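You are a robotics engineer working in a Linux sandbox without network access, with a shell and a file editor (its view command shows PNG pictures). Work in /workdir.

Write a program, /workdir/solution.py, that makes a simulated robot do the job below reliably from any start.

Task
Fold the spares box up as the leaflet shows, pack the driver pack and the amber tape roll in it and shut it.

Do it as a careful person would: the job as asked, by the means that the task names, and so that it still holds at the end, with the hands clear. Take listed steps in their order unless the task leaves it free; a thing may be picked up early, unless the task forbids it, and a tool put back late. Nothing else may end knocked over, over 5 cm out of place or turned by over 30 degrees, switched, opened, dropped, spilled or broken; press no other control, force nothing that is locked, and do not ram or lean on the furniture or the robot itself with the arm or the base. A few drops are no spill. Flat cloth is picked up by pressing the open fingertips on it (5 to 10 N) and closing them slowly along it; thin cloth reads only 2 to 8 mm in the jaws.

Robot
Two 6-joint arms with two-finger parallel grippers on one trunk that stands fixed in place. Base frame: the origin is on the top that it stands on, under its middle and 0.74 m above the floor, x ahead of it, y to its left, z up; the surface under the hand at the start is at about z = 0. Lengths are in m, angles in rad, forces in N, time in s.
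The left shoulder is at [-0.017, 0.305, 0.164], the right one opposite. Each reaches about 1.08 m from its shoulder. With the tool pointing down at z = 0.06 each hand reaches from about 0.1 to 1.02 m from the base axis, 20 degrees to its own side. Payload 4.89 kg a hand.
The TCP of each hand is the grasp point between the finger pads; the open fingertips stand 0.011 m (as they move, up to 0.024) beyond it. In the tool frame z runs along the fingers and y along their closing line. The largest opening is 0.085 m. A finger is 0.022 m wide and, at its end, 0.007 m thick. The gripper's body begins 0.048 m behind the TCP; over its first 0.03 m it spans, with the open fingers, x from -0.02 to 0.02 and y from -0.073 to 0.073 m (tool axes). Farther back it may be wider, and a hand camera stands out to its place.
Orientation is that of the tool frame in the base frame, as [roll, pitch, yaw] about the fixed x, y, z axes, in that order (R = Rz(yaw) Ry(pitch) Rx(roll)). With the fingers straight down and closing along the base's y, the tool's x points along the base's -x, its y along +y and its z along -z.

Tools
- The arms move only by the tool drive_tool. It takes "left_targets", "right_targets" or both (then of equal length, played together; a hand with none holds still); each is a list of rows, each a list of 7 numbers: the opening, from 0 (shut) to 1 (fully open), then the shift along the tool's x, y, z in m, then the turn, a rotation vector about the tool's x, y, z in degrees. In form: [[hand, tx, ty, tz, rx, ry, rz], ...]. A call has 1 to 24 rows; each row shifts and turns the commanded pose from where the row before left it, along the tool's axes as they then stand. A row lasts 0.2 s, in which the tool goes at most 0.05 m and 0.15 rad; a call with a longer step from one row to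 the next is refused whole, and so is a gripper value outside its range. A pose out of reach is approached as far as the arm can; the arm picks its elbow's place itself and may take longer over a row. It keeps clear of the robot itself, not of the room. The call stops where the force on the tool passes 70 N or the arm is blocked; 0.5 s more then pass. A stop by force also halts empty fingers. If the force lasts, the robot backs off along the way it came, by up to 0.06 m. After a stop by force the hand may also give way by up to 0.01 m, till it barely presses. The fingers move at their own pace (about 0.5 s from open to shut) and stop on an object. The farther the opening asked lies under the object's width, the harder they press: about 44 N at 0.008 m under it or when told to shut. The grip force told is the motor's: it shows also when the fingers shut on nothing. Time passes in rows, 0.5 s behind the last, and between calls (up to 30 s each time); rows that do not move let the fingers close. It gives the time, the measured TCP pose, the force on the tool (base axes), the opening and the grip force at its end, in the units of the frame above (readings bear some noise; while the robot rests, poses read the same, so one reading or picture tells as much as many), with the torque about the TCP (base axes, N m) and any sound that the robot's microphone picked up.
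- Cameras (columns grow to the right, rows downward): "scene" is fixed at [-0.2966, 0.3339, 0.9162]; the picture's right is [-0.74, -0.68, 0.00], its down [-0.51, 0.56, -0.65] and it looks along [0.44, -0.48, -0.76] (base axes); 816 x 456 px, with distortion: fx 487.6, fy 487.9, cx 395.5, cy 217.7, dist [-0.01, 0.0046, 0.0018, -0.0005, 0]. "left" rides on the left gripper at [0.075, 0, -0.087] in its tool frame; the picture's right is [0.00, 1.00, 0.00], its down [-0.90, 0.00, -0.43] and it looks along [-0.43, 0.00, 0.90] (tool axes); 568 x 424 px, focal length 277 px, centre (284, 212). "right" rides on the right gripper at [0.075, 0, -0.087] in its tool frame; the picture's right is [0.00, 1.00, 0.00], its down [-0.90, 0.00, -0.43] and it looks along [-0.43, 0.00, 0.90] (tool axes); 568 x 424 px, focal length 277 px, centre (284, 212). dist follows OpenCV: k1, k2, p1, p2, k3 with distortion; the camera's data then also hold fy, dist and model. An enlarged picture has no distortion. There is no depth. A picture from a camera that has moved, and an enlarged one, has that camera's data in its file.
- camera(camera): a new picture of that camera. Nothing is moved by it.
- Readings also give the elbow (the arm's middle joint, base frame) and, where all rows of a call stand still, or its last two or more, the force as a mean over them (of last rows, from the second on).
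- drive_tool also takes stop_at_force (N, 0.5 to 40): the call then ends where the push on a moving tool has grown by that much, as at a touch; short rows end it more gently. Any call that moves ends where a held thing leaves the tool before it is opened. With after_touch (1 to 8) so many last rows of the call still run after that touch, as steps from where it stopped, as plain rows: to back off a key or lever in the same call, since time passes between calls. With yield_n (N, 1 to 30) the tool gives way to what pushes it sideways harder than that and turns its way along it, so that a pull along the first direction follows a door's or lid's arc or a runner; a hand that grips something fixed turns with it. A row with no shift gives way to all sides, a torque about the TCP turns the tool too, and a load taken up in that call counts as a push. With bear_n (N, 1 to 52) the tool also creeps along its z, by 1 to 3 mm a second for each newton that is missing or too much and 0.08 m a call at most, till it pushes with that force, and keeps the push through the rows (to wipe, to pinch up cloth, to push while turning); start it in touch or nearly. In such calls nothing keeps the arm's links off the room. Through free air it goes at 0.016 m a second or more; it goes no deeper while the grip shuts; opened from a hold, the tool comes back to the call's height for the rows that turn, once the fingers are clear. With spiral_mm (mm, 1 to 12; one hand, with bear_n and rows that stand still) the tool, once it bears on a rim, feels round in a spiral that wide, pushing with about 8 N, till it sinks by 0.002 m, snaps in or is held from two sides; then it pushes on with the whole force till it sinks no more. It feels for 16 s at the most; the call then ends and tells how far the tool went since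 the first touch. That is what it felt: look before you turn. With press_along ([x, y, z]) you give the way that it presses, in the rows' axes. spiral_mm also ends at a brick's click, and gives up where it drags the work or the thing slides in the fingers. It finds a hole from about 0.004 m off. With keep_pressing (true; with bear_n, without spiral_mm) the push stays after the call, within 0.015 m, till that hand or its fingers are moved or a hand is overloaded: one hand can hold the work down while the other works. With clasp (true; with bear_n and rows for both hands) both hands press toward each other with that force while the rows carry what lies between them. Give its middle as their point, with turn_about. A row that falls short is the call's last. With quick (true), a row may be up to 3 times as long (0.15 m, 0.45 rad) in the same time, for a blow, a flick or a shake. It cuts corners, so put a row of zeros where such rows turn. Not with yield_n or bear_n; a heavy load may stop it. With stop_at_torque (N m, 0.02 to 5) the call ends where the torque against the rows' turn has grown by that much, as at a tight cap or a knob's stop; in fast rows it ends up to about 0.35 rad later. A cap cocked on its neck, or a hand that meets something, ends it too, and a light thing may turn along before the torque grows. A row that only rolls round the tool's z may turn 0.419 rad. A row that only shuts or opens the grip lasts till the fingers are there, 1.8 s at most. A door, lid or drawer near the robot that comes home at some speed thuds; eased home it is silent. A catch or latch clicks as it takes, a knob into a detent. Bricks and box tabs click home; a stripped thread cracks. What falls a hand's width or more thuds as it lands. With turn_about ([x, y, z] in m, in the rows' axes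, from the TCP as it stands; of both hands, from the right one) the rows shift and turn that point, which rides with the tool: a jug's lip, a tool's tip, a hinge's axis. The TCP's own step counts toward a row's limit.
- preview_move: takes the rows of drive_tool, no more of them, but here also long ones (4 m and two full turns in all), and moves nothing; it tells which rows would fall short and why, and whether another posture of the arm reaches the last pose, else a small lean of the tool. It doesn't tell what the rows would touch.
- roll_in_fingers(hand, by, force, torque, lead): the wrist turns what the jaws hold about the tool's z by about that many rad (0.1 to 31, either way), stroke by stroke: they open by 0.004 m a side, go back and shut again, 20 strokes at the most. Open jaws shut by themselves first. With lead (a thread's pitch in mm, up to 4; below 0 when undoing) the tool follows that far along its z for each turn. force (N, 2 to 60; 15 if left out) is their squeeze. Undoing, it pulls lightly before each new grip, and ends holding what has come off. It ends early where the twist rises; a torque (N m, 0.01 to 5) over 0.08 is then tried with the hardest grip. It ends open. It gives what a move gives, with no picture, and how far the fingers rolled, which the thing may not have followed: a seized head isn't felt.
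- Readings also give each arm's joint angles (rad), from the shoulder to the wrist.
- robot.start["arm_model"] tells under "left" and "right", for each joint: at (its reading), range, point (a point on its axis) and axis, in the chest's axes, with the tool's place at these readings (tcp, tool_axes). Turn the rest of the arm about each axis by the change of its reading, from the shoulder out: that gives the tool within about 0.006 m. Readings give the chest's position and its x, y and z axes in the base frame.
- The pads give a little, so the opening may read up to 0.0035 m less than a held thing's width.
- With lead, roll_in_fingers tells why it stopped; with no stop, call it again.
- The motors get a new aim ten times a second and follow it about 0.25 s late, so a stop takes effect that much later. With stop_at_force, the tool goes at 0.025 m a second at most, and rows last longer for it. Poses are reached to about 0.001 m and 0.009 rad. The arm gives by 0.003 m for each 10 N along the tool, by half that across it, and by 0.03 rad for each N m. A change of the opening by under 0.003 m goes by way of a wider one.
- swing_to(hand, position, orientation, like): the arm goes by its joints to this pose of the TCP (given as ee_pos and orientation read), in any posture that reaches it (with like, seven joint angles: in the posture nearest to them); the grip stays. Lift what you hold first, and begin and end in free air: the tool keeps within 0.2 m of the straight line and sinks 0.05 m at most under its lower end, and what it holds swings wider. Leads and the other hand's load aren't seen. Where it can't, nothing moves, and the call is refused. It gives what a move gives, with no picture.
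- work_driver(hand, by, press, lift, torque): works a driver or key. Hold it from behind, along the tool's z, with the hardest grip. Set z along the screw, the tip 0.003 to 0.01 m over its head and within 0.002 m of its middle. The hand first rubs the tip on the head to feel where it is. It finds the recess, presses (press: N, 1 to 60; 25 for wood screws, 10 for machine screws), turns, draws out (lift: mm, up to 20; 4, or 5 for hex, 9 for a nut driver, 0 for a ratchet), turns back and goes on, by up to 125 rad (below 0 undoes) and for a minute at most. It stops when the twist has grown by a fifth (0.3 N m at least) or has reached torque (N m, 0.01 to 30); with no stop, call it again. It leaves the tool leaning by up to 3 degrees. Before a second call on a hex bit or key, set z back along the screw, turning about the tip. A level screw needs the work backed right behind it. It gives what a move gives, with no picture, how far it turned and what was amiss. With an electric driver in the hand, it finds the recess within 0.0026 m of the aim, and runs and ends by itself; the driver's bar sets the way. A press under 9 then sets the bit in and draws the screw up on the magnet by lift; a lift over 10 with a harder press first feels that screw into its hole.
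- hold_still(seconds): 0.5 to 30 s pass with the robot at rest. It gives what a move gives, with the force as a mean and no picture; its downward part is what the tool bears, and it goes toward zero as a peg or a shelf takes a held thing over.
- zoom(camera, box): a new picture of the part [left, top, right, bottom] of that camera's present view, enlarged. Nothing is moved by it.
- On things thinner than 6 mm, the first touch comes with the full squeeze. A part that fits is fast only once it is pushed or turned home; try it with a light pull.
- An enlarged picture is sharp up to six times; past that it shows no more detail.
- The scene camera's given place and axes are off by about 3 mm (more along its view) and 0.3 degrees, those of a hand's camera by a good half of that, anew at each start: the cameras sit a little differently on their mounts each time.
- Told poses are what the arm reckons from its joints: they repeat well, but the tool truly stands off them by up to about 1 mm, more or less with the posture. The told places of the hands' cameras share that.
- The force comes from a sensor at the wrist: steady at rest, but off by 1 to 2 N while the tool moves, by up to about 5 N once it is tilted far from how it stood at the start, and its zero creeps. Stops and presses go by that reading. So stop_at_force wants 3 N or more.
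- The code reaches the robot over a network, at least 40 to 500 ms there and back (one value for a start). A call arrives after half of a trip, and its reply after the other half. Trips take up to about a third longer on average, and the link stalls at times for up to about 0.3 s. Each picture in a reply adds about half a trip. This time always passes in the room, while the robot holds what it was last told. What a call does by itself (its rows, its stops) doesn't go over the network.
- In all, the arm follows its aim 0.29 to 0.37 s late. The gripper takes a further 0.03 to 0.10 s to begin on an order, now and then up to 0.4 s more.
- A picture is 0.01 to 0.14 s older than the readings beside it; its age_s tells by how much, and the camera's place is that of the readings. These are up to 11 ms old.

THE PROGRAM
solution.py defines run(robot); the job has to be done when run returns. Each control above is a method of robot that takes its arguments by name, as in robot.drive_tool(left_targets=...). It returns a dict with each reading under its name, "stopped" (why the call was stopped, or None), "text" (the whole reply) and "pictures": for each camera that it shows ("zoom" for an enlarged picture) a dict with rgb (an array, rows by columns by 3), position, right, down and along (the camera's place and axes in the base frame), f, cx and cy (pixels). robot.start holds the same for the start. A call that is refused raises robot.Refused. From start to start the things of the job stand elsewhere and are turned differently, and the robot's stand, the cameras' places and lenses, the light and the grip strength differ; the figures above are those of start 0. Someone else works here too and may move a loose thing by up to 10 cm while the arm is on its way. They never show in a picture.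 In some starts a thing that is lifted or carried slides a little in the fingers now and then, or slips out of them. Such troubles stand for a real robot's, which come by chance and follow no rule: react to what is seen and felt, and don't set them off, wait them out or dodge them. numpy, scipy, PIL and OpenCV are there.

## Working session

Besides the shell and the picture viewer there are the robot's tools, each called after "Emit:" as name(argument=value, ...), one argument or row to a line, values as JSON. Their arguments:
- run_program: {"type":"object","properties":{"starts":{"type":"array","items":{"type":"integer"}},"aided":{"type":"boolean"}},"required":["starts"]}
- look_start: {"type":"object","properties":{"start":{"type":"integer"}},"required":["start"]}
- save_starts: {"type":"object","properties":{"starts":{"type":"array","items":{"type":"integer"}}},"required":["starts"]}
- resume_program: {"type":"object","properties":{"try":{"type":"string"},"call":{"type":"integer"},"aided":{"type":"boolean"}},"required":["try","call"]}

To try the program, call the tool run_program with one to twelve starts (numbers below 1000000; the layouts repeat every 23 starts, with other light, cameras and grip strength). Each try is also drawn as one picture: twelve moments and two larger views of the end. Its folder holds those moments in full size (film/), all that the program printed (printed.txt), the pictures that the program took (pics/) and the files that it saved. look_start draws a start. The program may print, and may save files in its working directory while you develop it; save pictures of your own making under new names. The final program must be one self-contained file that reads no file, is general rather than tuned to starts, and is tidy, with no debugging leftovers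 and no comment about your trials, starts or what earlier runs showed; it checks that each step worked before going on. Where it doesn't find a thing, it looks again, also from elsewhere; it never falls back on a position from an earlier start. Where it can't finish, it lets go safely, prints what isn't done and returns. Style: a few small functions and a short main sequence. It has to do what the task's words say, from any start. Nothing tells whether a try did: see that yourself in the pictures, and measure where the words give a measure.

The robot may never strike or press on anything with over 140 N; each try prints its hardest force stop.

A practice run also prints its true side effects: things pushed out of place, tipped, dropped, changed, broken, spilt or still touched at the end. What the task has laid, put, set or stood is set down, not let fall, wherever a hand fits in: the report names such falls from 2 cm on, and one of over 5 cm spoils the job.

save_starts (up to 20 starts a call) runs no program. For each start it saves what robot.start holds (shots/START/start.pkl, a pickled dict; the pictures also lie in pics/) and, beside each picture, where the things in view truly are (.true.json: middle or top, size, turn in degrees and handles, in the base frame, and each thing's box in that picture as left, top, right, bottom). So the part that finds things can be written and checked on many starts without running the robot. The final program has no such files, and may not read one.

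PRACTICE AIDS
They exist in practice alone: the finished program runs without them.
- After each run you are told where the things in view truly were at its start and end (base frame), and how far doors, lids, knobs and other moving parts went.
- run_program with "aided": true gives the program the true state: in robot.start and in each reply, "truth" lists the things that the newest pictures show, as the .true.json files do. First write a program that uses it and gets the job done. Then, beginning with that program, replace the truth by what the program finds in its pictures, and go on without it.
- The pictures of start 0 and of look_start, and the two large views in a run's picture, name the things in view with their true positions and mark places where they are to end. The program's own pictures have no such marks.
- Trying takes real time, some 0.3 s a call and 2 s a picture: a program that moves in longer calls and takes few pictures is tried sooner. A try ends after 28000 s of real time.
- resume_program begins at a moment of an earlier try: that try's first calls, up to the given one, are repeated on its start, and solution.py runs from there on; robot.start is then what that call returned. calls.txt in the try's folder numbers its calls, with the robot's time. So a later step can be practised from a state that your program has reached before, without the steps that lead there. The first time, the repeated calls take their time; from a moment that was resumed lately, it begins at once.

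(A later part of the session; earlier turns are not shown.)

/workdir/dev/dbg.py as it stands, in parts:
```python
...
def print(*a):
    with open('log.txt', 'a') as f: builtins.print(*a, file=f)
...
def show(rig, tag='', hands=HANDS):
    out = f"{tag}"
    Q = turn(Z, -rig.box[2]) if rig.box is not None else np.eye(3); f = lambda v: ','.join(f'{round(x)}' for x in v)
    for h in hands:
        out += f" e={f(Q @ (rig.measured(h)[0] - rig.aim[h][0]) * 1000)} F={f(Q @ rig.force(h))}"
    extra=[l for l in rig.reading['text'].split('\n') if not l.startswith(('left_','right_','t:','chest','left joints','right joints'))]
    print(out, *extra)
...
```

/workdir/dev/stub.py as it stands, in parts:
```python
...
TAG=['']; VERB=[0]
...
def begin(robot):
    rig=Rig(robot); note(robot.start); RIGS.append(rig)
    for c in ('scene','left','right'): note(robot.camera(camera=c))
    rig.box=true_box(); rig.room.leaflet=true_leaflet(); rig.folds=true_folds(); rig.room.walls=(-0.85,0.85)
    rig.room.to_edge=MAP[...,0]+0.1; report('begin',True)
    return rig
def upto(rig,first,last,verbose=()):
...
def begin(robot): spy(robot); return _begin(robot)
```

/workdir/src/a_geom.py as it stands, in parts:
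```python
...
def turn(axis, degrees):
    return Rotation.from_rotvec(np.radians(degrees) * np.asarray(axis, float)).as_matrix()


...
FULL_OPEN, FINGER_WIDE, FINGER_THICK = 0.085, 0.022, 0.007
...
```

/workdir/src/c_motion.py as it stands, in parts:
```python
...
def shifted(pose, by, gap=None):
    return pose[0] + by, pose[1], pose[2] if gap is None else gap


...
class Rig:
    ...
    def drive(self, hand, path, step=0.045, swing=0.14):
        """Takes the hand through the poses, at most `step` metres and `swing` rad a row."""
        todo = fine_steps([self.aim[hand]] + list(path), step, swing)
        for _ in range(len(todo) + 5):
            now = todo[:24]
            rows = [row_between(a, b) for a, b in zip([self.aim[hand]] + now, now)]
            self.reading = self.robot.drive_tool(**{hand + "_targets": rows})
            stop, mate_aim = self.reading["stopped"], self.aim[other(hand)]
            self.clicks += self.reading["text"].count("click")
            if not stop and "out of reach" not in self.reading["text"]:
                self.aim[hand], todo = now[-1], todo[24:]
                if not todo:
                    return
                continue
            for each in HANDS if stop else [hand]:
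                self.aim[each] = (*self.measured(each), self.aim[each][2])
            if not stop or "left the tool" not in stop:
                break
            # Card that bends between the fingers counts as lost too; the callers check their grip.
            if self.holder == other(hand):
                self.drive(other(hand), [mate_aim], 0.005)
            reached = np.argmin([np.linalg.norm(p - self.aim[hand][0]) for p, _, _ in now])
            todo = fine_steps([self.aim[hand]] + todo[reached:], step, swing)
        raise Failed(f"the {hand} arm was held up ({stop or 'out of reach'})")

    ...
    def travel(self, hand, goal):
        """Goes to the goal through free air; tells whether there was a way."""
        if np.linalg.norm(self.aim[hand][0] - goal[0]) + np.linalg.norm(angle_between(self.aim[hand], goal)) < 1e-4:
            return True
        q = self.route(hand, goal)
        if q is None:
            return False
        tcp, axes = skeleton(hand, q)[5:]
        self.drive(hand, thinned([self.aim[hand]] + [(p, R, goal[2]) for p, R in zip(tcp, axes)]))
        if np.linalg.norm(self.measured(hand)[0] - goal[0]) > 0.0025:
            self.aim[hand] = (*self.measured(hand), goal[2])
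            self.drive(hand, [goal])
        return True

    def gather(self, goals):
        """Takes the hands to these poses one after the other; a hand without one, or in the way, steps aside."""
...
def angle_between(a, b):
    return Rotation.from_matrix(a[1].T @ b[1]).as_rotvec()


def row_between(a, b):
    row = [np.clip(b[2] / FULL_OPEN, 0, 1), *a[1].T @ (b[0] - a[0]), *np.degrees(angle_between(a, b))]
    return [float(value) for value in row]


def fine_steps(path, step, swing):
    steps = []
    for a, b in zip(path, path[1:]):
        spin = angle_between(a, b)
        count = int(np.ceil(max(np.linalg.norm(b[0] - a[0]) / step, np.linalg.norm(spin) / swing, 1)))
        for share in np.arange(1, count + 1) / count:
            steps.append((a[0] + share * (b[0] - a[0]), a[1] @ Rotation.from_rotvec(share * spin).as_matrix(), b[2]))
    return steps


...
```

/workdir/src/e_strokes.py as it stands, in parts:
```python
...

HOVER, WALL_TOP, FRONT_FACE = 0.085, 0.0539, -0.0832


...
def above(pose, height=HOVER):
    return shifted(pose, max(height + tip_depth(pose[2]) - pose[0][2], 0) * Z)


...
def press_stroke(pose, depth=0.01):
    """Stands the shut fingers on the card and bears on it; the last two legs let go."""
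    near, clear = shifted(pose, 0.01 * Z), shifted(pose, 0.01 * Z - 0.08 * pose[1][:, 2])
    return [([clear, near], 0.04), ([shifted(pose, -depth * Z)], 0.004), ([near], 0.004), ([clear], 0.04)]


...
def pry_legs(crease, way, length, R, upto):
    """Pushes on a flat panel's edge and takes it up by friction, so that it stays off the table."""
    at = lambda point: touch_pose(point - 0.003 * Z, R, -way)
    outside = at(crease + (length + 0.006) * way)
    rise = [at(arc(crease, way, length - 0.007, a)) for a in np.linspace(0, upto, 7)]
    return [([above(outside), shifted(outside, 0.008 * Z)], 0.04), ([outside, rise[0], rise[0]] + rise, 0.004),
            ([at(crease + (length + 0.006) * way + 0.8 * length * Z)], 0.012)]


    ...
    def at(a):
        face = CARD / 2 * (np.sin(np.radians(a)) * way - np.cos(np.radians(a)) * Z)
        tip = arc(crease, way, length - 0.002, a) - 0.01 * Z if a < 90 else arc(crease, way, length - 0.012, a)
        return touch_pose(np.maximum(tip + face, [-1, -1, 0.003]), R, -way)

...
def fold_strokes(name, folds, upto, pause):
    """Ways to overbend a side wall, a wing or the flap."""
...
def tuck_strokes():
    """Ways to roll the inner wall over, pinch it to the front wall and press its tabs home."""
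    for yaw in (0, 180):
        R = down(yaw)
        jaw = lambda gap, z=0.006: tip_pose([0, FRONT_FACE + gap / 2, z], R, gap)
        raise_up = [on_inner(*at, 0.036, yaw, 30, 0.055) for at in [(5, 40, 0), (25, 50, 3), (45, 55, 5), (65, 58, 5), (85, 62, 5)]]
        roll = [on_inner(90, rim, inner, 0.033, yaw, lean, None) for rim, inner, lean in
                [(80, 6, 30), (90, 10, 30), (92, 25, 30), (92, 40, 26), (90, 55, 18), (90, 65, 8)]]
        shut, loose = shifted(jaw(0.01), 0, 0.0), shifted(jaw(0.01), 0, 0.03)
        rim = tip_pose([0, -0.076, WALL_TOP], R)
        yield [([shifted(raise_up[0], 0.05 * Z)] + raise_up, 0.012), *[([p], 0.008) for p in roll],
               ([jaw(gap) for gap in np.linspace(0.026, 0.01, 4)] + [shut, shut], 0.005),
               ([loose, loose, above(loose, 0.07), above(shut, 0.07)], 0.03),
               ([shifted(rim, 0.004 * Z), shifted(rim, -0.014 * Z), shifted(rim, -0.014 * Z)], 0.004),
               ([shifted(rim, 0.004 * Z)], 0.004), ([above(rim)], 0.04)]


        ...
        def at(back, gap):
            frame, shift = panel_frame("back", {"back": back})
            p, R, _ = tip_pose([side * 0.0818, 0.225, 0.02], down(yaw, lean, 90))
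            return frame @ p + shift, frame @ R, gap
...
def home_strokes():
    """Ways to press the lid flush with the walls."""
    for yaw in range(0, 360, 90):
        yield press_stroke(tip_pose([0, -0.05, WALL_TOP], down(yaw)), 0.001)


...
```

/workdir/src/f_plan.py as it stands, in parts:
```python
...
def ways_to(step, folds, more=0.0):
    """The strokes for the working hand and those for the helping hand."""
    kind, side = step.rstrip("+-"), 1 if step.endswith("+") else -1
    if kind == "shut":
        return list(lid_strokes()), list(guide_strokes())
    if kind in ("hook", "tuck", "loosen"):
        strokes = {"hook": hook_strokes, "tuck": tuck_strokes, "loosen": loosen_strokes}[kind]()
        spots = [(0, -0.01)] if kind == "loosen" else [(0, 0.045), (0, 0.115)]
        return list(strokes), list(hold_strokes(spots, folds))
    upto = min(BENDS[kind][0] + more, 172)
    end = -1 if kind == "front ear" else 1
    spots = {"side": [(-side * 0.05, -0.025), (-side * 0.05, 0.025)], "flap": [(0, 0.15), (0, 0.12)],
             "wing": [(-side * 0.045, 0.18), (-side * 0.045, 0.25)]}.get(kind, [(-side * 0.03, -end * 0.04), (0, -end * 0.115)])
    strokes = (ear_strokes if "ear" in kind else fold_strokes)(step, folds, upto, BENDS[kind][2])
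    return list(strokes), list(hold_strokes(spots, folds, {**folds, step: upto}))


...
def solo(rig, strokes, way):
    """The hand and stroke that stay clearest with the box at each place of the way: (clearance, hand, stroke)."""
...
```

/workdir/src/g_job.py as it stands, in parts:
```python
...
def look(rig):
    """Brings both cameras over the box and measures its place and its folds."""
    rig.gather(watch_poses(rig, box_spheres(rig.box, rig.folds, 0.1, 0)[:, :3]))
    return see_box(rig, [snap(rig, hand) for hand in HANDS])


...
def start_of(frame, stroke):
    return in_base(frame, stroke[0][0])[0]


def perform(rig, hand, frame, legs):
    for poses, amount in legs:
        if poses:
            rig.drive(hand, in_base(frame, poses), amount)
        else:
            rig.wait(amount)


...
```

```bash
cd /workdir && dev/l
```

```text
## /workdir/runs/055_start4
   <begin> 0.25 -0.041 161.0  S-=90 S+=90 BE-=86 BE+=89 FR=90 RIM=94 IN=85 BK=-0 LID=0 W-=0 W+=0 FL=-0
## slide
goal [  0.2846   0.0613 181.9983]
   <look t=421> 0.284 0.062 -178.0  FE-=90 RIM=93 IN=86
## wing-
   <look t=466> 0.285 0.061 -179.0  W-=92
## wing+
   <look t=512> 0.292 0.062 -180.0  W+=92
## flap
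    ! stopped in row 4 (right hand): the force on the tool passed its limit 
tion.py", line 1065, in upto
    VERB[0]=int(step in verbose); fold(rig,step,0); VERB[0]=0; stages[0].remove(step); stages=[s for s in stages if s]
                                  ~~~~^^^^^^^^^^^^
  File "solution.py", line 979, in fold
    perform(rig, mover, rig.box, legs)
    ~~~~~~~^^^^^^^^^^^^^^^^^^^^^^^^^^^
  File "solution.py", line 1049, in perform
    _perform(rig,hand,frame,[leg])
    ~~~~~~~~^^^^^^^^^^^^^^^^^^^^^^
  File "solution.py", line 917, in perform
    rig.drive(hand, in_base(frame, poses), amount)
    ~~~~~~~~~^^^^^^^^^^^^^^^^^^^^^^^^^^^^^^^^^^^^^
  File "solution.py", line 332, in drive
    raise Failed(f"the {hand} arm was held up ({stop or 'out of reach'})")
<run_path>.Failed: the right arm was held up (stopped in row 4 (right hand): the force on the tool passed its limit at 70 N (the readings are from after the stop); the commanded pose is now the measured one)

t: 526.3
right joints allow a turn about the tool's z of: [4.538, -1.396]
stops so far: 1, the hardest at 70 N
stopped in row 4 (right hand): the force on the tool passed its limit at 70 N (the readings are from after the stop); the commanded pose is now the measured one
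left aim [ 0.2924 -0.0574  0.0269] [ 0.8647  0.3673  2.0419  2.4064  1.5753 -0.7059]
right aim [ 0.3124 -0.2824  0.0233] [ 0.0141 -0.1794  2.6892  2.5042  1.5707 -1.5565]
```

```bash
cd /workdir && tail -8 runs/055_start4/calls.txt | cut -c1-600; ls runs/055_start4 runs/055_start4/film
```

```text
265 520.0 s drive_tool
266 520.1 s camera
267 520.3 s camera
268 521.8 s drive_tool
269 523.5 s drive_tool
270 524.8 s drive_tool
271 526.3 s drive_tool
272 527.4 s hold_still
runs/055_start4:
calls.txt
film
film.png
log.txt
p000.pkl
p001.pkl
p002.pkl
p003.pkl
p004.pkl
p005.pkl
p006.pkl
p007.pkl
p008.pkl
p009.pkl
p010.pkl
p011.pkl
pics
printed.txt
solution.py

runs/055_start4/film:
00_396s.png
01_396s.png
02_396s.png
03_421s.png
04_421s.png
05_455s.png
06_455s.png
07_484s.png
08_484s.png
09_511s.png
10_511s.png
11_527s.png
```

View /workdir/runs/055_start4/film.png

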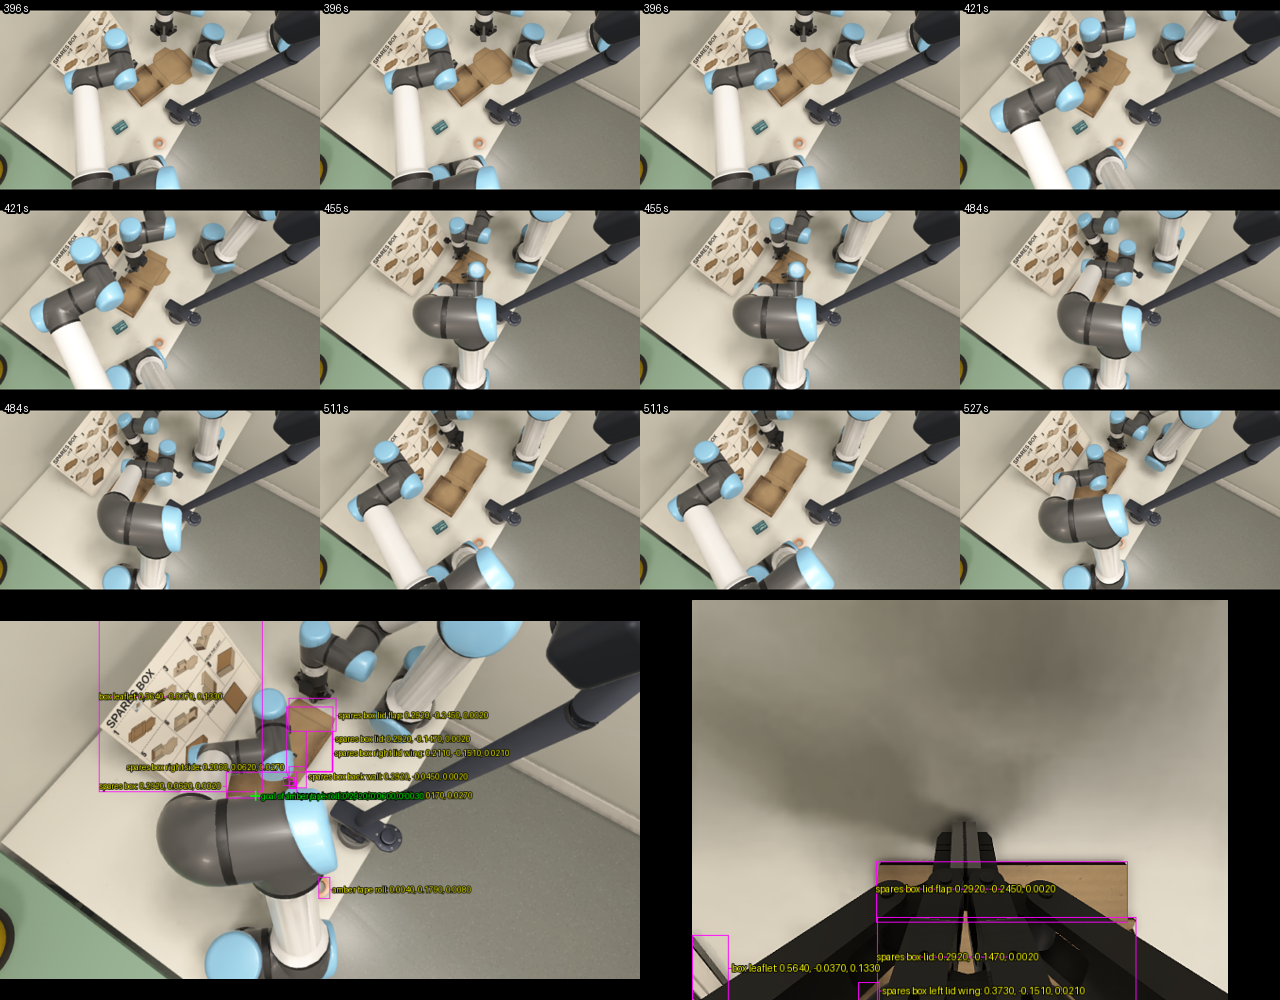

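```bash
cd /workdir && cat > dev/t3.py <<'E'
def run(robot):
    rig=begin(robot); h='right'
    p0=rig.aim[h]; print(p0[0])
    base=shifted(p0,(0.0233+0.0065-p0[0][2])*Z,0.0)
    for step in (0.001,0.002,0.003,0.004,0.004,0.006):
        try:
            rig.drive(h,[base],0.004); rig.drive(h,[shifted(base,-0.008*Z)],step); show(rig,f'down {step}',[h])
        except Failed as e: print(step,e)
    rig.drive(h,[base],0.004); rig.drive(h,[shifted(base,-0.008*Z)],0.001)
    for k in range(1,14):
        try: rig.drive(h,[shifted(base,-0.008*Z+0.001*k*Y)],0.001); show(rig,f'in {k}')
        except Failed as e: print(step,e)
E
dev/b stub t3 zz
```

```text
(no output)
```

Emit:
resume_program(
  try="055_start4",
  call=270,
  aided=true,
)

```text
start 4: the program ran to its end; ended at 559 s after 30 calls; force stops 0; side effects: spares box back is still touched; spares box flap is still touched; picture: runs/056_start4/film.png
truly, at the start (base frame, m): spares box middle [0.248, -0.04, 0.002], turned 160.0 degrees; spares box inside top [0.248, -0.042, 0.003], turned 160.0 degrees; amber tape roll middle [0.004, 0.179, 0.008], turned 50.0 degrees; box leaflet middle [0.564, -0.037, 0.133], turned -85.0 degrees; spares box left front ear middle [0.39, 0.022, 0.002], turned to -0.0 degrees (shut 90.0, open 0.0); spares box left side middle [0.354, -0.079, 0.002], turned to 0.0 degrees (shut 90.0, open 0.0); spares box left back ear middle [0.317, -0.179, 0.002], turned to 0.0 degrees (shut 90.0, open 0.0); spares box front wall middle [0.285, 0.06, 0.002], turned to -0.0 degrees (shut 90.0, open 0.0); spares box wall top middle [0.295, 0.087, 0.002], turned to -0.0 degrees (shut 90.0, open 0.0); spares box inner wall middle [0.305, 0.114, 0.002],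 turned to -0.0 degrees (shut 90.0, open 0.0); spares box left lid wing middle [0.271, -0.275, 0.002], turned to 0.0 degrees (shut 90.0, open 0.0); spares box back wall middle [0.211, -0.141, 0.002], turned to -0.0 degrees (shut 90.0, open 0.0)
truly, at the end (base frame, m): spares box middle [0.293, 0.063, 0.002], turned -180.0 degrees; spares box inside top [0.293, 0.061, 0.003], turned -180.0 degrees; amber tape roll middle [0.004, 0.179, 0.008], turned 50.0 degrees; spares box back wall middle [0.293, -0.045, 0.001], turned to -0.1 degrees (shut 90.0, open 0.0); spares box lid flap middle [0.293, -0.244, 0.002], turned to 0.2 degrees (shut 90.0, open 0.0); spares box left back ear middle [0.351, -0.017, 0.027], turned to 86.3 degrees (shut 90.0, open 0.0); spares box right back ear middle [0.235, -0.016, 0.027], turned to 88.6 degrees (shut 90.0, open 0.0); spares box lid middle [0.293, -0.147, 0.001], turned to 0.1 degrees (shut 90.0, open 0.0); spares box right lid wing middle [0.212, -0.15, 0.021], turned to 92.2 degrees (shut 90.0, open 0.0); spares box left lid wing middle [0.374, -0.15, 0.021], turned to 92.3 degrees (shut 90.0, open 0.0); spares box right side middle [0.206, 0.062, 0.027], turned to 89.6 degrees (shut 90.0, open 0.0); spares box left side middle [0.379, 0.063, 0.027], turned to 89.6 degrees (shut 90.0, open 0.0); box leaflet middle [0.564, -0.037, 0.133], turned -85.0 degrees
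truly, parts that move: spares box left front ear turns from 90 (shut) to 0 (open) degrees: -0 at the start, -0 to -0 on the way, -0 at the end; spares box left side turns from 90 (shut) to 0 (open) degrees: 0 at the start, 0 to 89.8 on the way, 89.6 at the end; spares box left back ear turns from 90 (shut) to 0 (open) degrees: 0 at the start, 0 to 86.4 on the way, 86.3 at the end; spares box front wall turns from 90 (shut) to 0 (open) degrees: -0 at the start, -0 to 89.6 on the way, 89.5 at the end; spares box wall top turns from 90 (shut) to 0 (open) degrees: -0 at the start, -0 to 94.1 on the way, 92.8 at the end; spares box inner wall turns from 90 (shut) to 0 (open) degrees: -0 at the start, -0 to 86.5 on the way, 86.4 at the end; spares box left lid wing turns from 90 (shut) to 0 (open) degrees: 0 at the start, 0 to 154.5 on the way, 92.3 at the end; spares box back wall turns from 90 (shut) to 0 (open) degrees: -0 at the start, -0.1 to 0.3 on the way, -0.1 at the end
```

```bash
cd /workdir && dev/l
```

```text
## /workdir/runs/056_start4
   <begin> 0.292 0.062 -180.0  S-=90 S+=90 BE-=86 BE+=89 FR=90 RIM=93 IN=86 BK=-0 LID=0 W-=92 W+=92 FL=0
[ 0.3125 -0.284   0.0304]
down 0.001 e=1,0,2 F=2,1,7
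down 0.002 e=1,0,2 F=2,1,7
down 0.003 e=1,0,2 F=2,0,7
down 0.004 e=1,0,2 F=2,0,7
down 0.004 e=0,-1,2 F=1,1,5
down 0.006 e=0,0,2 F=0,1,5
in 1 e=0,0,0 F=4,-6,25 e=0,1,2 F=2,4,7
in 2 e=0,1,0 F=3,-6,25 e=0,0,2 F=0,4,6
in 3 e=0,1,0 F=3,-6,26 e=0,1,2 F=1,4,6
in 4 e=0,1,0 F=3,-6,26 e=0,1,2 F=1,4,6
in 5 e=0,1,0 F=3,-6,25 e=0,0,2 F=1,3,6
in 6 e=0,1,0 F=3,-6,25 e=0,0,2 F=0,4,5
in 7 e=-1,0,0 F=3,-6,26 e=0,1,2 F=0,8,5
in 8 e=-1,0,0 F=3,-6,25 e=0,2,2 F=1,9,6
in 9 e=-1,0,0 F=3,-6,25 e=0,3,2 F=0,12,5
in 10 e=-1,0,0 F=3,-5,25 e=0,4,2 F=1,17,6
in 11 e=-1,0,0 F=3,-6,25 e=0,5,2 F=1,16,6
in 12 e=-1,0,0 F=3,-7,25 e=0,5,2 F=1,20,6
in 13 e=-1,-1,0 F=2,-10,26 e=-1,5,2 F=0,23,6
```

```bash
cd /workdir && cat > dev/t3.py <<'E'
def run(robot):
    rig=begin(robot); h='right'
    p0=rig.aim[h]; print(p0[0]); rig.aim['left']=shifted(rig.aim['left'],-0.008*Z); hold=rig.aim['left']
    base=(np.array([0.312,-0.2826,0.0298]),p0[1],0.0); rig.aim[h]=base
    for step,push in ((0.004,0.013),(0.004,0.005),(0.004,0.013),(0.004,0.013),(0.003,0.013),(0.002,0.013),(0.002,0.013)):
        try:
            rig.drive(h,[shifted(base,-0.008*Z),shifted(base,-0.008*Z+push*Y)],step); show(rig,f'go {step} {push}')
        except Failed as e: print(step,push,e); rig.drive('left',[hold],0.002)
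        rig.drive(h,[shifted(base,-0.006*Z),base],0.002)
E
dev/b stub t3 zz
```

```text
(no output)
```

Emit:
resume_program(
  try="055_start4",
  call=270,
  aided=true,
)

```text
start 4: the program ran to its end; ended at 559 s after 17 calls; force stops 0; side effects: spares box back is still touched; picture: runs/057_start4/film.png
truly, at the start (base frame, m): spares box middle [0.248, -0.04, 0.002], turned 160.0 degrees; spares box inside top [0.248, -0.042, 0.003], turned 160.0 degrees; amber tape roll middle [0.004, 0.179, 0.008], turned 50.0 degrees; box leaflet middle [0.564, -0.037, 0.133], turned -85.0 degrees; spares box left front ear middle [0.39, 0.022, 0.002], turned to -0.0 degrees (shut 90.0, open 0.0); spares box left side middle [0.354, -0.079, 0.002], turned to 0.0 degrees (shut 90.0, open 0.0); spares box left back ear middle [0.317, -0.179, 0.002], turned to 0.0 degrees (shut 90.0, open 0.0); spares box front wall middle [0.285, 0.06, 0.002], turned to -0.0 degrees (shut 90.0, open 0.0); spares box wall top middle [0.295, 0.087, 0.002], turned to -0.0 degrees (shut 90.0, open 0.0); spares box inner wall middle [0.305, 0.114, 0.002], turned to -0.0 degrees (shut 90.0, open 0.0); spares box left lid wing middle [0.271, -0.275, 0.002], turned to 0.0 degrees (shut 90.0, open 0.0); spares box back wall middle [0.211, -0.141, 0.002], turned to -0.0 degrees (shut 90.0, open 0.0)
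truly, at the end (base frame, m): spares box middle [0.292, 0.062, 0.002], turned -180.0 degrees; spares box inside top [0.292, 0.061, 0.003], turned -180.0 degrees; amber tape roll middle [0.004, 0.179, 0.008], turned 50.0 degrees; spares box back wall middle [0.293, -0.045, 0.001], turned to -0.1 degrees (shut 90.0, open 0.0); spares box lid flap middle [0.294, -0.244, 0.002], turned to -0.1 degrees (shut 90.0, open 0.0); spares box left back ear middle [0.351, -0.017, 0.027], turned to 86.3 degrees (shut 90.0, open 0.0); spares box right back ear middle [0.235, -0.017, 0.027], turned to 88.6 degrees (shut 90.0, open 0.0); spares box lid middle [0.293, -0.147, 0.002], turned to 0.3 degrees (shut 90.0, open 0.0); spares box right lid wing middle [0.212, -0.15, 0.021], turned to 92.2 degrees (shut 90.0, open 0.0); spares box left lid wing middle [0.375, -0.15, 0.021], turned to 92.3 degrees (shut 90.0, open 0.0); spares box right side middle [0.206, 0.062, 0.027], turned to 89.6 degrees (shut 90.0, open 0.0); spares box left side middle [0.379, 0.063, 0.027], turned to 89.6 degrees (shut 90.0, open 0.0); box leaflet middle [0.564, -0.037, 0.133], turned -85.0 degrees
truly, parts that move: spares box left front ear turns from 90 (shut) to 0 (open) degrees: -0 at the start, -0 to -0 on the way, -0 at the end; spares box left side turns from 90 (shut) to 0 (open) degrees: 0 at the start, 0 to 89.7 on the way, 89.6 at the end; spares box left back ear turns from 90 (shut) to 0 (open) degrees: 0 at the start, 0 to 86.3 on the way, 86.3 at the end; spares box front wall turns from 90 (shut) to 0 (open) degrees: -0 at the start, -0 to -0 on the way, -0 at the end; spares box wall top turns from 90 (shut) to 0 (open) degrees: -0 at the start, -0 to -0 on the way, -0 at the end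; spares box inner wall turns from 90 (shut) to 0 (open) degrees: -0 at the start, -0 to -0 on the way, -0 at the end; spares box left lid wing turns from 90 (shut) to 0 (open) degrees: 0 at the start, 0 to 92.3 on the way, 92.3 at the end; spares box back wall turns from 90 (shut) to 0 (open) degrees: -0 at the start, -0.1 to -0 on the way, -0.1 at the end
```

```bash
cd /workdir && dev/l
```

```text
## /workdir/runs/057_start4
   <begin> 0.292 0.062 -180.0  S-=90 S+=90 BE-=86 BE+=89 BK=-0 LID=0 W-=92 W+=92 FL=0
[ 0.3125 -0.284   0.0304]
go 0.004 0.013 e=0,-1,8 F=4,-10,26 e=-1,7,2 F=-2,22,4
go 0.004 0.005 e=0,-1,8 F=4,-9,26 e=0,2,2 F=1,2,3
go 0.004 0.013 e=-1,-1,8 F=4,-9,26 e=-1,7,2 F=-1,20,3
go 0.004 0.013 e=-1,-1,8 F=3,-9,26 e=0,7,2 F=3,18,5
go 0.003 0.013 e=-1,-1,8 F=3,-9,26 e=0,7,2 F=2,19,4
go 0.002 0.013 e=-1,-1,8 F=3,-9,26 e=0,7,2 F=1,18,4
go 0.002 0.013 e=-1,-1,8 F=3,-8,25 e=0,7,2 F=0,16,3
```

```bash
cd /workdir && cat > dev/t3.py <<'E'
def run(robot):
    rig=begin(robot); h='right'
    p0=rig.aim[h]; print(p0[0]); rig.aim['left']=shifted(rig.aim['left'],-0.008*Z); hold=rig.aim['left']
    st=min(fold_strokes('flap',{},134,0.5),key=lambda s:np.linalg.norm(start_of(rig.box,s)[0]-p0[0])+np.linalg.norm(angle_between(start_of(rig.box,s),p0)))
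    rig.aim[h]=start_of(rig.box,st)
    for n in range(6):
        try:
            perform(rig,h,rig.box,st[:1]); show(rig,'down'); perform(rig,h,rig.box,[(st[1][0][:4],0.004)]); show(rig,'go')
        except Failed as e: print(e); rig.drive('left',[hold],0.002)
        perform(rig,h,rig.box,[(st[1][0][:1]+st[0][0][::-1],0.01)])
E
dev/b stub t3 zz
```

```text
(no output)
```

Emit:
resume_program(
  try="055_start4",
  call=269,
  aided=true,
)

```text
start 4: the program ran to its end; ended at 566 s after 24 calls; force stops 3, the hardest at 70 N; side effects: spares box back is still touched; picture: runs/058_start4/film.png
truly, at the start (base frame, m): spares box middle [0.248, -0.04, 0.002], turned 160.0 degrees; spares box inside top [0.248, -0.042, 0.003], turned 160.0 degrees; amber tape roll middle [0.004, 0.179, 0.008], turned 50.0 degrees; box leaflet middle [0.564, -0.037, 0.133], turned -85.0 degrees; spares box left front ear middle [0.39, 0.022, 0.002], turned to -0.0 degrees (shut 90.0, open 0.0); spares box left side middle [0.354, -0.079, 0.002], turned to 0.0 degrees (shut 90.0, open 0.0); spares box left back ear middle [0.317, -0.179, 0.002], turned to 0.0 degrees (shut 90.0, open 0.0); spares box front wall middle [0.285, 0.06, 0.002], turned to -0.0 degrees (shut 90.0, open 0.0); spares box wall top middle [0.295, 0.087, 0.002], turned to -0.0 degrees (shut 90.0, open 0.0); spares box inner wall middle [0.305, 0.114, 0.002], turned to -0.0 degrees (shut 90.0, open 0.0); spares box left lid wing middle [0.271, -0.275, 0.002], turned to 0.0 degrees (shut 90.0, open 0.0); spares box back wall middle [0.211, -0.141, 0.002], turned to -0.0 degrees (shut 90.0, open 0.0)
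truly, at the end (base frame, m): spares box middle [0.292, 0.063, 0.002], turned -180.0 degrees; spares box inside top [0.292, 0.062, 0.003], turned -180.0 degrees; amber tape roll middle [0.004, 0.179, 0.008], turned 50.0 degrees; spares box back wall middle [0.293, -0.044, 0.001], turned to -0.1 degrees (shut 90.0, open 0.0); spares box left back ear middle [0.351, -0.016, 0.027], turned to 86.3 degrees (shut 90.0, open 0.0); spares box right back ear middle [0.234, -0.016, 0.027], turned to 88.6 degrees (shut 90.0, open 0.0); spares box lid middle [0.293, -0.146, 0.001], turned to 0.1 degrees (shut 90.0, open 0.0); spares box lid flap middle [0.294, -0.243, 0.002], turned to -0.1 degrees (shut 90.0, open 0.0); spares box right lid wing middle [0.212, -0.149, 0.021], turned to 92.2 degrees (shut 90.0, open 0.0); spares box left lid wing middle [0.374, -0.149, 0.021], turned to 92.3 degrees (shut 90.0, open 0.0); spares box right side middle [0.205, 0.063, 0.027], turned to 89.6 degrees (shut 90.0, open 0.0); spares box left side middle [0.379, 0.064, 0.027], turned to 89.6 degrees (shut 90.0, open 0.0); box leaflet middle [0.564, -0.037, 0.133], turned -85.0 degrees
truly, parts that move: spares box left front ear turns from 90 (shut) to 0 (open) degrees: -0 at the start, -0 to -0 on the way, -0 at the end; spares box left side turns from 90 (shut) to 0 (open) degrees: 0 at the start, 0 to 89.8 on the way, 89.6 at the end; spares box left back ear turns from 90 (shut) to 0 (open) degrees: 0 at the start, 0 to 86.4 on the way, 86.3 at the end; spares box front wall turns from 90 (shut) to 0 (open) degrees: -0 at the start, -0 to 89.6 on the way, 89.5 at the end; spares box wall top turns from 90 (shut) to 0 (open) degrees: -0 at the start, -0 to 94.1 on the way, 92.8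 at the end; spares box inner wall turns from 90 (shut) to 0 (open) degrees: -0 at the start, -0 to 86.5 on the way, 86.4 at the end; spares box left lid wing turns from 90 (shut) to 0 (open) degrees: 0 at the start, 0 to 154.5 on the way, 92.3 at the end; spares box back wall turns from 90 (shut) to 0 (open) degrees: -0 at the start, -0.1 to 0.3 on the way, -0.1 at the end
```

```bash
cd /workdir && dev/l
```

```text
## /workdir/runs/058_start4
   <begin> 0.292 0.062 -180.0  S-=90 S+=90 BE-=86 BE+=89 FR=90 RIM=93 IN=86 BK=-0 LID=0 W-=92 W+=92 FL=0
[ 0.3124 -0.2836  0.1092]
down e=0,0,8 F=5,-8,27 e=0,1,1 F=0,1,0
go e=-1,-1,8 F=4,-10,26 e=-1,7,2 F=-2,22,4
down e=-1,-1,8 F=4,-9,26 e=0,1,1 F=0,0,0
go e=-1,-1,8 F=3,-10,26 e=-1,7,2 F=0,21,4
down e=-1,-1,8 F=3,-9,26 e=0,1,1 F=0,1,1
    ! stopped in row 4 (right hand): the force on the tool passed its limit 
the right arm was held up (stopped in row 4 (right hand): the force on the tool passed its limit at 70 N (the readings are from after the stop); the commanded pose is now the measured one)
down e=-1,0,8 F=0,-5,23 e=0,0,0 F=0,1,0 stops so far: 1, the hardest at 70 N
go e=-1,-1,8 F=0,-9,24 e=-1,5,2 F=0,22,6 stops so far: 1, the hardest at 70 N
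down e=-1,-1,8 F=0,-9,24 e=0,0,0 F=0,1,0 stops so far: 1, the hardest at 70 N
    ! stopped in row 4 (right hand): the force on the tool passed its limit 
the right arm was held up (stopped in row 4 (right hand): the force on the tool passed its limit at 70 N (the readings are from after the stop); the commanded pose is now the measured one)
down e=-1,-1,8 F=-1,-10,24 e=0,0,0 F=0,1,0 stops so far: 2, the hardest at 70 N
    ! stopped in row 6 (right hand): the force on the tool passed its limit 
the right arm was held up (stopped in row 6 (right hand): the force on the tool passed its limit at 70 N (the readings are from after the stop); the commanded pose is now the measured one)
```

```bash
cd /workdir && python3 - <<'E'
p='src/e_strokes.py'; s=open(p).read()
s=s.replace('''    return [([above(outside), shifted(outside, 0.008 * Z)], 0.04), ([outside, rise[0], rise[0]] + rise, 0.004),
            ([at(crease''','''    return [([above(outside), shifted(outside, 0.007 * Z)], 0.04), ([outside], 0.001), (rise[:1] * 3, GENTLY),
            (rise, 0.004), ([at(crease''')
s=s.replace("([shifted(pose, -depth * Z)], 0.004), ([near], 0.004)","([shifted(pose, -depth * Z)], GENTLY), ([near], 0.004)")
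s=s.replace("HOVER, WALL_TOP, FRONT_FACE = 0.085, 0.0539, -0.0832","HOVER, WALL_TOP, FRONT_FACE = 0.085, 0.0539, -0.0832\nGENTLY = 0.0016     # metres a row where the fingers meet something hard")
s=s.replace('''([loose, loose, above(loose, 0.07), above(shut, 0.07)], 0.03),
               ([shifted(rim, 0.004 * Z), shifted(rim, -0.014 * Z), shifted(rim, -0.014 * Z)], 0.004),''','''([loose, loose, above(loose, 0.07), above(shut, 0.07), above(shut, 0.07), shifted(rim, 0.008 * Z)], 0.03),
               ([shifted(rim, -0.014 * Z)] * 2, GENTLY),''')
open(p,'w').write(s)
E
sed -i 's/perform(rig,h,rig.box,\[(st\[1\]\[0\]\[:4\],0.004)\])/perform(rig,h,rig.box,st[1:3])/; s/range(6)/range(10)/' dev/t3.py; dev/b stub t3 zz
```

```text
(no output)
```

Emit:
resume_program(
  try="055_start4",
  call=269,
  aided=true,
)

```text
start 4: the program ran to its end; ended at 618 s after 43 calls; force stops 0; side effects: spares box back is still touched; picture: runs/059_start4/film.png
truly, at the start (base frame, m): spares box middle [0.248, -0.04, 0.002], turned 160.0 degrees; spares box inside top [0.248, -0.042, 0.003], turned 160.0 degrees; amber tape roll middle [0.004, 0.179, 0.008], turned 50.0 degrees; box leaflet middle [0.564, -0.037, 0.133], turned -85.0 degrees; spares box left front ear middle [0.39, 0.022, 0.002], turned to -0.0 degrees (shut 90.0, open 0.0); spares box left side middle [0.354, -0.079, 0.002], turned to 0.0 degrees (shut 90.0, open 0.0); spares box left back ear middle [0.317, -0.179, 0.002], turned to 0.0 degrees (shut 90.0, open 0.0); spares box front wall middle [0.285, 0.06, 0.002], turned to -0.0 degrees (shut 90.0, open 0.0); spares box wall top middle [0.295, 0.087, 0.002], turned to -0.0 degrees (shut 90.0, open 0.0); spares box inner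 wall middle [0.305, 0.114, 0.002], turned to -0.0 degrees (shut 90.0, open 0.0); spares box left lid wing middle [0.271, -0.275, 0.002], turned to 0.0 degrees (shut 90.0, open 0.0); spares box back wall middle [0.211, -0.141, 0.002], turned to -0.0 degrees (shut 90.0, open 0.0)
truly, at the end (base frame, m): spares box middle [0.293, 0.061, 0.002], turned -180.0 degrees; spares box inside top [0.293, 0.06, 0.003], turned -180.0 degrees; amber tape roll middle [0.004, 0.179, 0.008], turned 50.0 degrees; spares box back wall middle [0.293, -0.046, 0.001], turned to -0.1 degrees (shut 90.0, open 0.0); spares box left back ear middle [0.351, -0.019, 0.027], turned to 86.2 degrees (shut 90.0, open 0.0); spares box right back ear middle [0.235, -0.018, 0.027], turned to 88.6 degrees (shut 90.0, open 0.0); spares box lid middle [0.294, -0.148, 0.002], turned to 0.1 degrees (shut 90.0, open 0.0); spares box lid flap middle [0.294, -0.245, 0.002], turned to -0.1 degrees (shut 90.0, open 0.0); spares box right lid wing middle [0.212, -0.151, 0.021], turned to 92.2 degrees (shut 90.0, open 0.0); spares box left lid wing middle [0.375, -0.151, 0.021], turned to 92.2 degrees (shut 90.0, open 0.0); spares box right side middle [0.206, 0.061, 0.027], turned to 89.5 degrees (shut 90.0, open 0.0); spares box left side middle [0.38, 0.062, 0.027], turned to 89.5 degrees (shut 90.0, open 0.0); box leaflet middle [0.564, -0.037, 0.133], turned -85.0 degrees
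truly, parts that move: spares box left front ear turns from 90 (shut) to 0 (open) degrees: -0 at the start, -0 to -0 on the way, -0 at the end; spares box left side turns from 90 (shut) to 0 (open) degrees: 0 at the start, 0 to 89.7 on the way, 89.5 at the end; spares box left back ear turns from 90 (shut) to 0 (open) degrees: 0 at the start, 0 to 86.3 on the way, 86.2 at the end; spares box front wall turns from 90 (shut) to 0 (open) degrees: -0 at the start, -0 to -0 on the way, -0 at the end; spares box wall top turns from 90 (shut) to 0 (open) degrees: -0 at the start, -0 to -0 on the way, -0 at the end; spares box inner wall turns from 90 (shut) to 0 (open) degrees: -0 at the start, -0 to -0 on the way, -0 at the end; spares box left lid wing turns from 90 (shut) to 0 (open) degrees: 0 at the start, 0 to 92.3 on the way, 92.2 at the end; spares box back wall turns from 90 (shut) to 0 (open) degrees: -0 at the start, -0.1 to -0 on the way, -0.1 at the end
```

```bash
cd /workdir && dev/l; sed -n 44,54p runs/055_start4/calls.txt; grep -n "camera" runs/055_start4/calls.txt | tail -5
```

```text
## /workdir/runs/059_start4
   <begin> 0.292 0.062 -180.0  S-=90 S+=90 BE-=86 BE+=89 BK=-0 LID=0 W-=92 W+=92 FL=0
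[ 0.3124 -0.2836  0.1092]
down e=0,0,8 F=5,-8,26 e=0,1,1 F=0,0,0
go e=0,0,8 F=4,-9,26 e=-1,7,2 F=-1,20,3
down e=0,0,8 F=4,-9,26 e=0,2,0 F=-1,0,0
go e=-1,0,8 F=3,-8,26 e=-1,7,2 F=0,20,6
down e=-1,0,8 F=4,-8,26 e=0,2,0 F=0,1,0
go e=-1,0,8 F=3,-8,26 e=0,7,2 F=0,20,6
down e=-1,0,8 F=3,-8,26 e=0,3,0 F=0,1,0
go e=-1,0,8 F=3,-7,26 e=0,8,2 F=1,17,6
down e=-1,0,8 F=2,-7,26 e=0,3,-1 F=0,0,0
go e=-1,0,8 F=2,-6,25 e=-1,8,2 F=2,16,9
down e=-1,0,8 F=2,-6,25 e=0,4,-1 F=0,0,0
go e=-1,0,8 F=2,-6,25 e=-1,8,2 F=2,17,9
down e=-1,1,8 F=2,-5,25 e=1,4,-1 F=0,1,0
go e=-1,1,8 F=2,-6,25 e=-1,8,2 F=3,14,12
down e=-1,1,8 F=2,-6,25 e=0,5,-2 F=0,0,1
go e=-1,1,8 F=2,-5,24 e=-1,8,2 F=1,14,11
down e=-1,1,8 F=2,-5,25 e=1,5,-2 F=0,0,0
go e=-1,1,8 F=1,-5,24 e=-1,8,2 F=2,12,12
down e=-1,1,8 F=1,-5,25 e=0,5,-3 F=0,0,0
go e=-1,1,8 F=1,-5,24 e=-1,8,2 F=1,11,15
44 125.5 s drive_tool
45 127.3 s drive_tool
46 129.6 s drive_tool
47 129.7 s camera
48 130.1 s camera
49 130.3 s camera
50 130.5 s camera
51 130.7 s camera
52 132.5 s drive_tool
53 134.0 s drive_tool
54 134.1 s camera
248:248 474.1 s camera
262:262 512.7 s camera
263:263 512.9 s camera
266:266 520.1 s camera
267:267 520.3 s camera
```

```bash
cd /workdir && python3 - <<'E'
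p='src/c_motion.py'; s=open(p).read()
s=s.replace('''            rows = [row_between(a, b) for a, b in zip([self.aim[hand]] + now, now)]
''','''            rows, last = rows_through(self.aim[hand], now)
''')
s=s.replace("self.aim[hand], todo = now[-1], todo[24:]","self.aim[hand], todo = last, todo[24:]")
s=s.replace("np.linalg.norm(angle_between(self.aim[hand], goal)) < 1e-4:","0.1 * np.linalg.norm(angle_between(self.aim[hand], goal)) < 3e-4:")
old=s[s.index("def row_between"):s.index("def fine_steps")]
new='''def rows_through(pose, path):
    """Rows for drive_tool, rounded so that no error adds up, and the pose at which they end."""
    rows = []
    for goal in path:
        shift = np.round(pose[1].T @ (goal[0] - pose[0]), 4)
        spin = np.round(np.degrees(angle_between(pose, goal)), 1)
        rows.append([float(value) for value in (np.clip(goal[2] / FULL_OPEN, 0, 1), *shift, *spin)])
        pose = pose[0] + pose[1] @ shift, pose[1] @ turn(spin, 1), goal[2]
    return rows, pose


'''
s=s.replace(old,new)
open(p,'w').write(s)
E
cat > dev/t2.py <<'E'
def run(robot):
    rig=begin(robot)
    upto(rig,'flap','shut',['flap','loosen','shut'])
    _,hand,stroke=solo(rig,list(home_strokes()),[rig.box])
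    rig.gather({hand:start_of(rig.box,stroke)}); VERB[0]=50; perform(rig,hand,rig.box,stroke); TAG[0]='home'; look(rig)
E
dev/b stub t2 zz
```

```text
(no output)
```

Emit:
resume_program(
  try="055_start4",
  call=263,
  aided=true,
)

```text
start 4: the program ran to its end; ended at 656 s after 107 calls; force stops 0; side effects: none; picture: runs/060_start4/film.png
truly, at the start (base frame, m): spares box middle [0.248, -0.04, 0.002], turned 160.0 degrees; spares box inside top [0.248, -0.042, 0.003], turned 160.0 degrees; amber tape roll middle [0.004, 0.179, 0.008], turned 50.0 degrees; box leaflet middle [0.564, -0.037, 0.133], turned -85.0 degrees; spares box left front ear middle [0.39, 0.022, 0.002], turned to -0.0 degrees (shut 90.0, open 0.0); spares box left side middle [0.354, -0.079, 0.002], turned to 0.0 degrees (shut 90.0, open 0.0); spares box left back ear middle [0.317, -0.179, 0.002], turned to 0.0 degrees (shut 90.0, open 0.0); spares box front wall middle [0.285, 0.06, 0.002], turned to -0.0 degrees (shut 90.0, open 0.0); spares box wall top middle [0.295, 0.087, 0.002], turned to -0.0 degrees (shut 90.0, open 0.0); spares box inner wall middle [0.305, 0.114, 0.002], turned to -0.0 degrees (shut 90.0, open 0.0); spares box left lid wing middle [0.271, -0.275, 0.002], turned to 0.0 degrees (shut 90.0, open 0.0); spares box back wall middle [0.211, -0.141, 0.002], turned to -0.0 degrees (shut 90.0, open 0.0)
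truly, at the end (base frame, m): spares box middle [0.294, 0.064, 0.002], turned 180.0 degrees; driver pack middle [0.224, 0.221, 0.009], turned 68.0 degrees; spares box inside top [0.294, 0.063, 0.003], turned 180.0 degrees; amber tape roll middle [0.004, 0.179, 0.008], turned 50.0 degrees; spares box wall top middle [0.294, 0.143, 0.052], turned to 92.7 degrees (shut 90.0, open 0.0); spares box left back ear middle [0.352, -0.016, 0.027], turned to 86.3 degrees (shut 90.0, open 0.0); spares box right back ear middle [0.236, -0.014, 0.027], turned to 88.6 degrees (shut 90.0, open 0.0); spares box front wall middle [0.294, 0.146, 0.027], turned to 89.5 degrees (shut 90.0, open 0.0); spares box inner wall middle [0.294, 0.139, 0.027], turned to 86.5 degrees (shut 90.0, open 0.0); spares box left side middle [0.381, 0.064, 0.027], turned to 89.6 degrees (shut 90.0, open 0.0); spares box back wall middle [0.294, -0.043, 0.005], turned to 8.5 degrees (shut 90.0, open 0.0); spares box left lid wing middle [0.376, -0.145, 0.037], turned to 90.1 degrees (shut 90.0, open 0.0); spares box right side middle [0.207, 0.065, 0.027], turned to 89.6 degrees (shut 90.0, open 0.0); spares box right front ear middle [0.237, 0.143, 0.027], turned to 89.6 degrees (shut 90.0, open 0.0); spares box lid middle [0.294, -0.144, 0.017], turned to -2.6 degrees (shut 90.0, open 0.0); spares box right lid wing middle [0.212, -0.145, 0.037], turned to 92.2 degrees (shut 90.0, open 0.0)
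truly, parts that move: spares box left front ear turns from 90 (shut) to 0 (open) degrees: -0 at the start, -0 to 89.6 on the way, 89.6 at the end; spares box left side turns from 90 (shut) to 0 (open) degrees: 0 at the start, 0 to 89.8 on the way, 89.6 at the end; spares box left back ear turns from 90 (shut) to 0 (open) degrees: 0 at the start, 0 to 86.4 on the way, 86.3 at the end; spares box front wall turns from 90 (shut) to 0 (open) degrees: -0 at the start, -0 to 89.7 on the way, 89.5 at the end; spares box wall top turns from 90 (shut) to 0 (open) degrees: -0 at the start, -0 to 94.1 on the way, 92.7 at the end; spares box inner wall turns from 90 (shut) to 0 (open) degrees: -0 at the start, -0 to 86.5 on the way, 86.5 at the end; spares box left lid wing turns from 90 (shut) to 0 (open) degrees: 0 at the start, 0 to 154.5 on the way, 90.1 at the end; spares box back wall turns from 90 (shut) to 0 (open) degrees: -0 at the start, -0.2 to 39.7 on the way, 8.5 at the end
```

```bash
cd /workdir && dev/l
```

```text
## /workdir/runs/060_start4
   <begin> 0.292 0.062 -180.0  S-=90 S+=90 FE-=90 BE-=86 BE+=89 FR=90 RIM=93 IN=86 BK=-0 LID=0 W-=92 W+=92
## flap
l1 e=-1,-1,-1 F=-1,-1,0 | 0.292 0.062 -180.0  
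l2 e=-1,0,10 F=4,-7,26 |  
r3 e=1,0,0 F=0,0,0 |  
r4 e=0,0,1 F=1,0,7 |  
r5 e=-1,6,2 F=-1,23,6 | 0.292 0.063 -180.0  
r6 e=-2,10,2 F=-4,40,5 | 0.292 0.071 -180.0  LID=9
r7 e=0,0,0 F=0,0,0 | 0.294 0.067 180.0  LID=0 FL=1
r8 e=1,0,0 F=1,0,0 |  
r9 e=0,1,0 F=0,1,1 | 0.294 0.066 180.0  
r10 e=0,1,0 F=0,1,1 |  
r11 e=1,1,0 F=0,0,0 |  
l12 e=-1,-1,0 F=-1,-1,-1 | 0.293 0.065 180.0  
l13 e=-1,-1,0 F=-1,-1,-1 |  
   <look t=560> 0.293 0.065 180.0  
## loosen
l1 e=0,-1,-1 F=-1,-1,-2 |  
l2 e=-1,0,8 F=2,-3,20 |  
r3 e=0,0,0 F=0,0,1 |  
r4 e=0,1,-1 F=1,3,-8 | 0.294 0.064 180.0  BK=40 LID=3 W-=90
r5 e=0,1,0 F=-1,0,-6 |  BK=8 LID=-3
l6 e=-1,-1,-1 F=-1,0,-2 | 0.294 0.065 180.0  
l7 e=-1,-1,-1 F=-1,-1,-2 |  
   <look t=588> 0.294 0.065 180.0  FE+=90
## shut
l1 e=-1,-1,0 F=-1,0,-1 |  
l2 e=-1,0,7 F=6,-2,24 |  
r3 e=1,0,0 F=-1,0,-1 |  
r4 e=0,0,-1 F=0,1,3 |  
r5 e=0,0,0 F=1,1,3 |  
l6 e=-1,-1,-1 F=-1,0,-2 | 0.294 0.064 180.0  
l7 e=-1,-1,0 F=-1,0,-1 |  
r8 e=0,0,0 F=0,0,3 |  
l9 e=-1,0,-1 F=-1,-1,0 |  
r10 e=0,0,0 F=0,1,3 |  
l11 e=0,-1,-1 F=-1,-1,-1 |  
r12 e=-1,0,0 F=1,0,4 |  
r13 e=0,0,0 F=0,1,3 |  
   <look t=634> 0.294 0.064 180.0  
r50 e=0,0,0 F=0,0,0 |  
r51 e=-1,0,0 F=0,0,0 |  
r52 e=-1,0,0 F=0,0,0 |  
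r53 e=-1,0,0 F=0,1,0 |  
   <look t=656> 0.294 0.064 180.0  
```

```bash
cd /workdir && grep -n "flap" old/src1/*.py | cut -c1-220 | head -20; grep -n "flap" runs/03[5-9]*/solution.py runs/04[0-2]*/solution.py | grep -i "hold\|spot" | cut -c1-260 | head
```

```text
old/src1/b_box.py:23:        "flap": ("lid", (0, 285.6), Y, both_halves([(76.5, 285.6), (64.7, 327.6)]))}
```

```bash
cd /workdir && grep -n "flap" old/dev/*.py | cut -c1-260 | head -20
```

```text
old/dev/e16.py:3:    if rig.folds.get('flap',0)<10:
old/dev/e16.py:9:        fold(rig,'flap',fold_strokes('flap',108,(-0.02,0,0.02)),[(0,0.15),(0,0.12)],{'flap':108}); rig.box=true_box()
old/dev/e16.py:22:    st+=[([shifted(on_flap(a,f,d,R),-0.03*X) for a,f,d in L],0.008) for L in ([(56,60,0.0)],[(57,68,0.022)],[(63,80,0.024)],[(68,95,0.024)],[(72,103,0.024)],[(76,102,0.024)],[(79,100,0.024)])]
old/dev/e17.py:1:def on_flap(lid,flap,d,R,back=89):
old/dev/e17.py:2:    point=folded('flap',{'back':back,'lid':lid+90-back,'flap':flap},PANELS['flap'][1]+d*Y-CARD/2*Z)
old/dev/e17.py:17:    if rig.folds.get('flap',0)<60:
old/dev/e17.py:18:        _,crease,way,_=PANELS['flap']
old/dev/e17.py:21:        fold(rig,'flap',sts,[(0,0.15),(0,0.12)],{'flap':130}); rig.box=true_box()
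old/dev/e17.py:48:    go('left',[shifted(held,0.01*Z),shifted(held,0.02*Z-0.02*Y),shifted(on_flap(58,70,0.028,F),-0.04*Y+0.015*Z),shifted(on_flap(58,70,0.028,F),-0.005*Y+0.012*Z)])
old/dev/e17.py:49:    go('left',[on_flap(60,72,0.028,F)],0.005)
old/dev/e17.py:54:        go('left',[on_flap(a,f,0.027,F)],0.005)
old/dev/e17.py:56:    e=on_flap(78,101,0.027,F)
old/dev/e18.py:1:def on_flap(lid,flap,d,R,back=89):
old/dev/e18.py:2:    point=folded('flap',{'back':back,'lid':lid+90-back,'flap':flap},PANELS['flap'][1]+d*Y-CARD/2*Z)
old/dev/lib0.py:74:        names = dict(LS='left side', RS='right side', LF='left front ear', RF='right front ear', LB='left back ear', RB='right back ear', FW='front wall', WT='wall top', IW='inner wall', BW='back wall', LID='lid', LW='left lid wing', RW='rig
old/dev/maps.py:6:STEPS=['side-','side+','front ear-','front ear+','back ear-','back ear+','hook','tuck','wing-','wing+','flap','loosen','shut']
old/dev/x2.py:41:def lift_strokes(flap=99):
old/dev/x2.py:44:            point=folded('flap',{'back':back,'flap':flap},PANELS['flap'][1]+(0.014+out)*Y)
old/dev/x2.py:45:            R=down(yaw,back+flap-90,-90)
old/dev/x2.py:55:def on_flap(lid,flap,d,R,back=88):
```

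```bash
cd /workdir && sed -i 's/"flap": \[(0, 0.15), (0, 0.12)\]/"flap": [(0, 0.175), (0, 0.2)]/' src/f_plan.py && dev/b stub t2 zz
```

```text
(no output)
```

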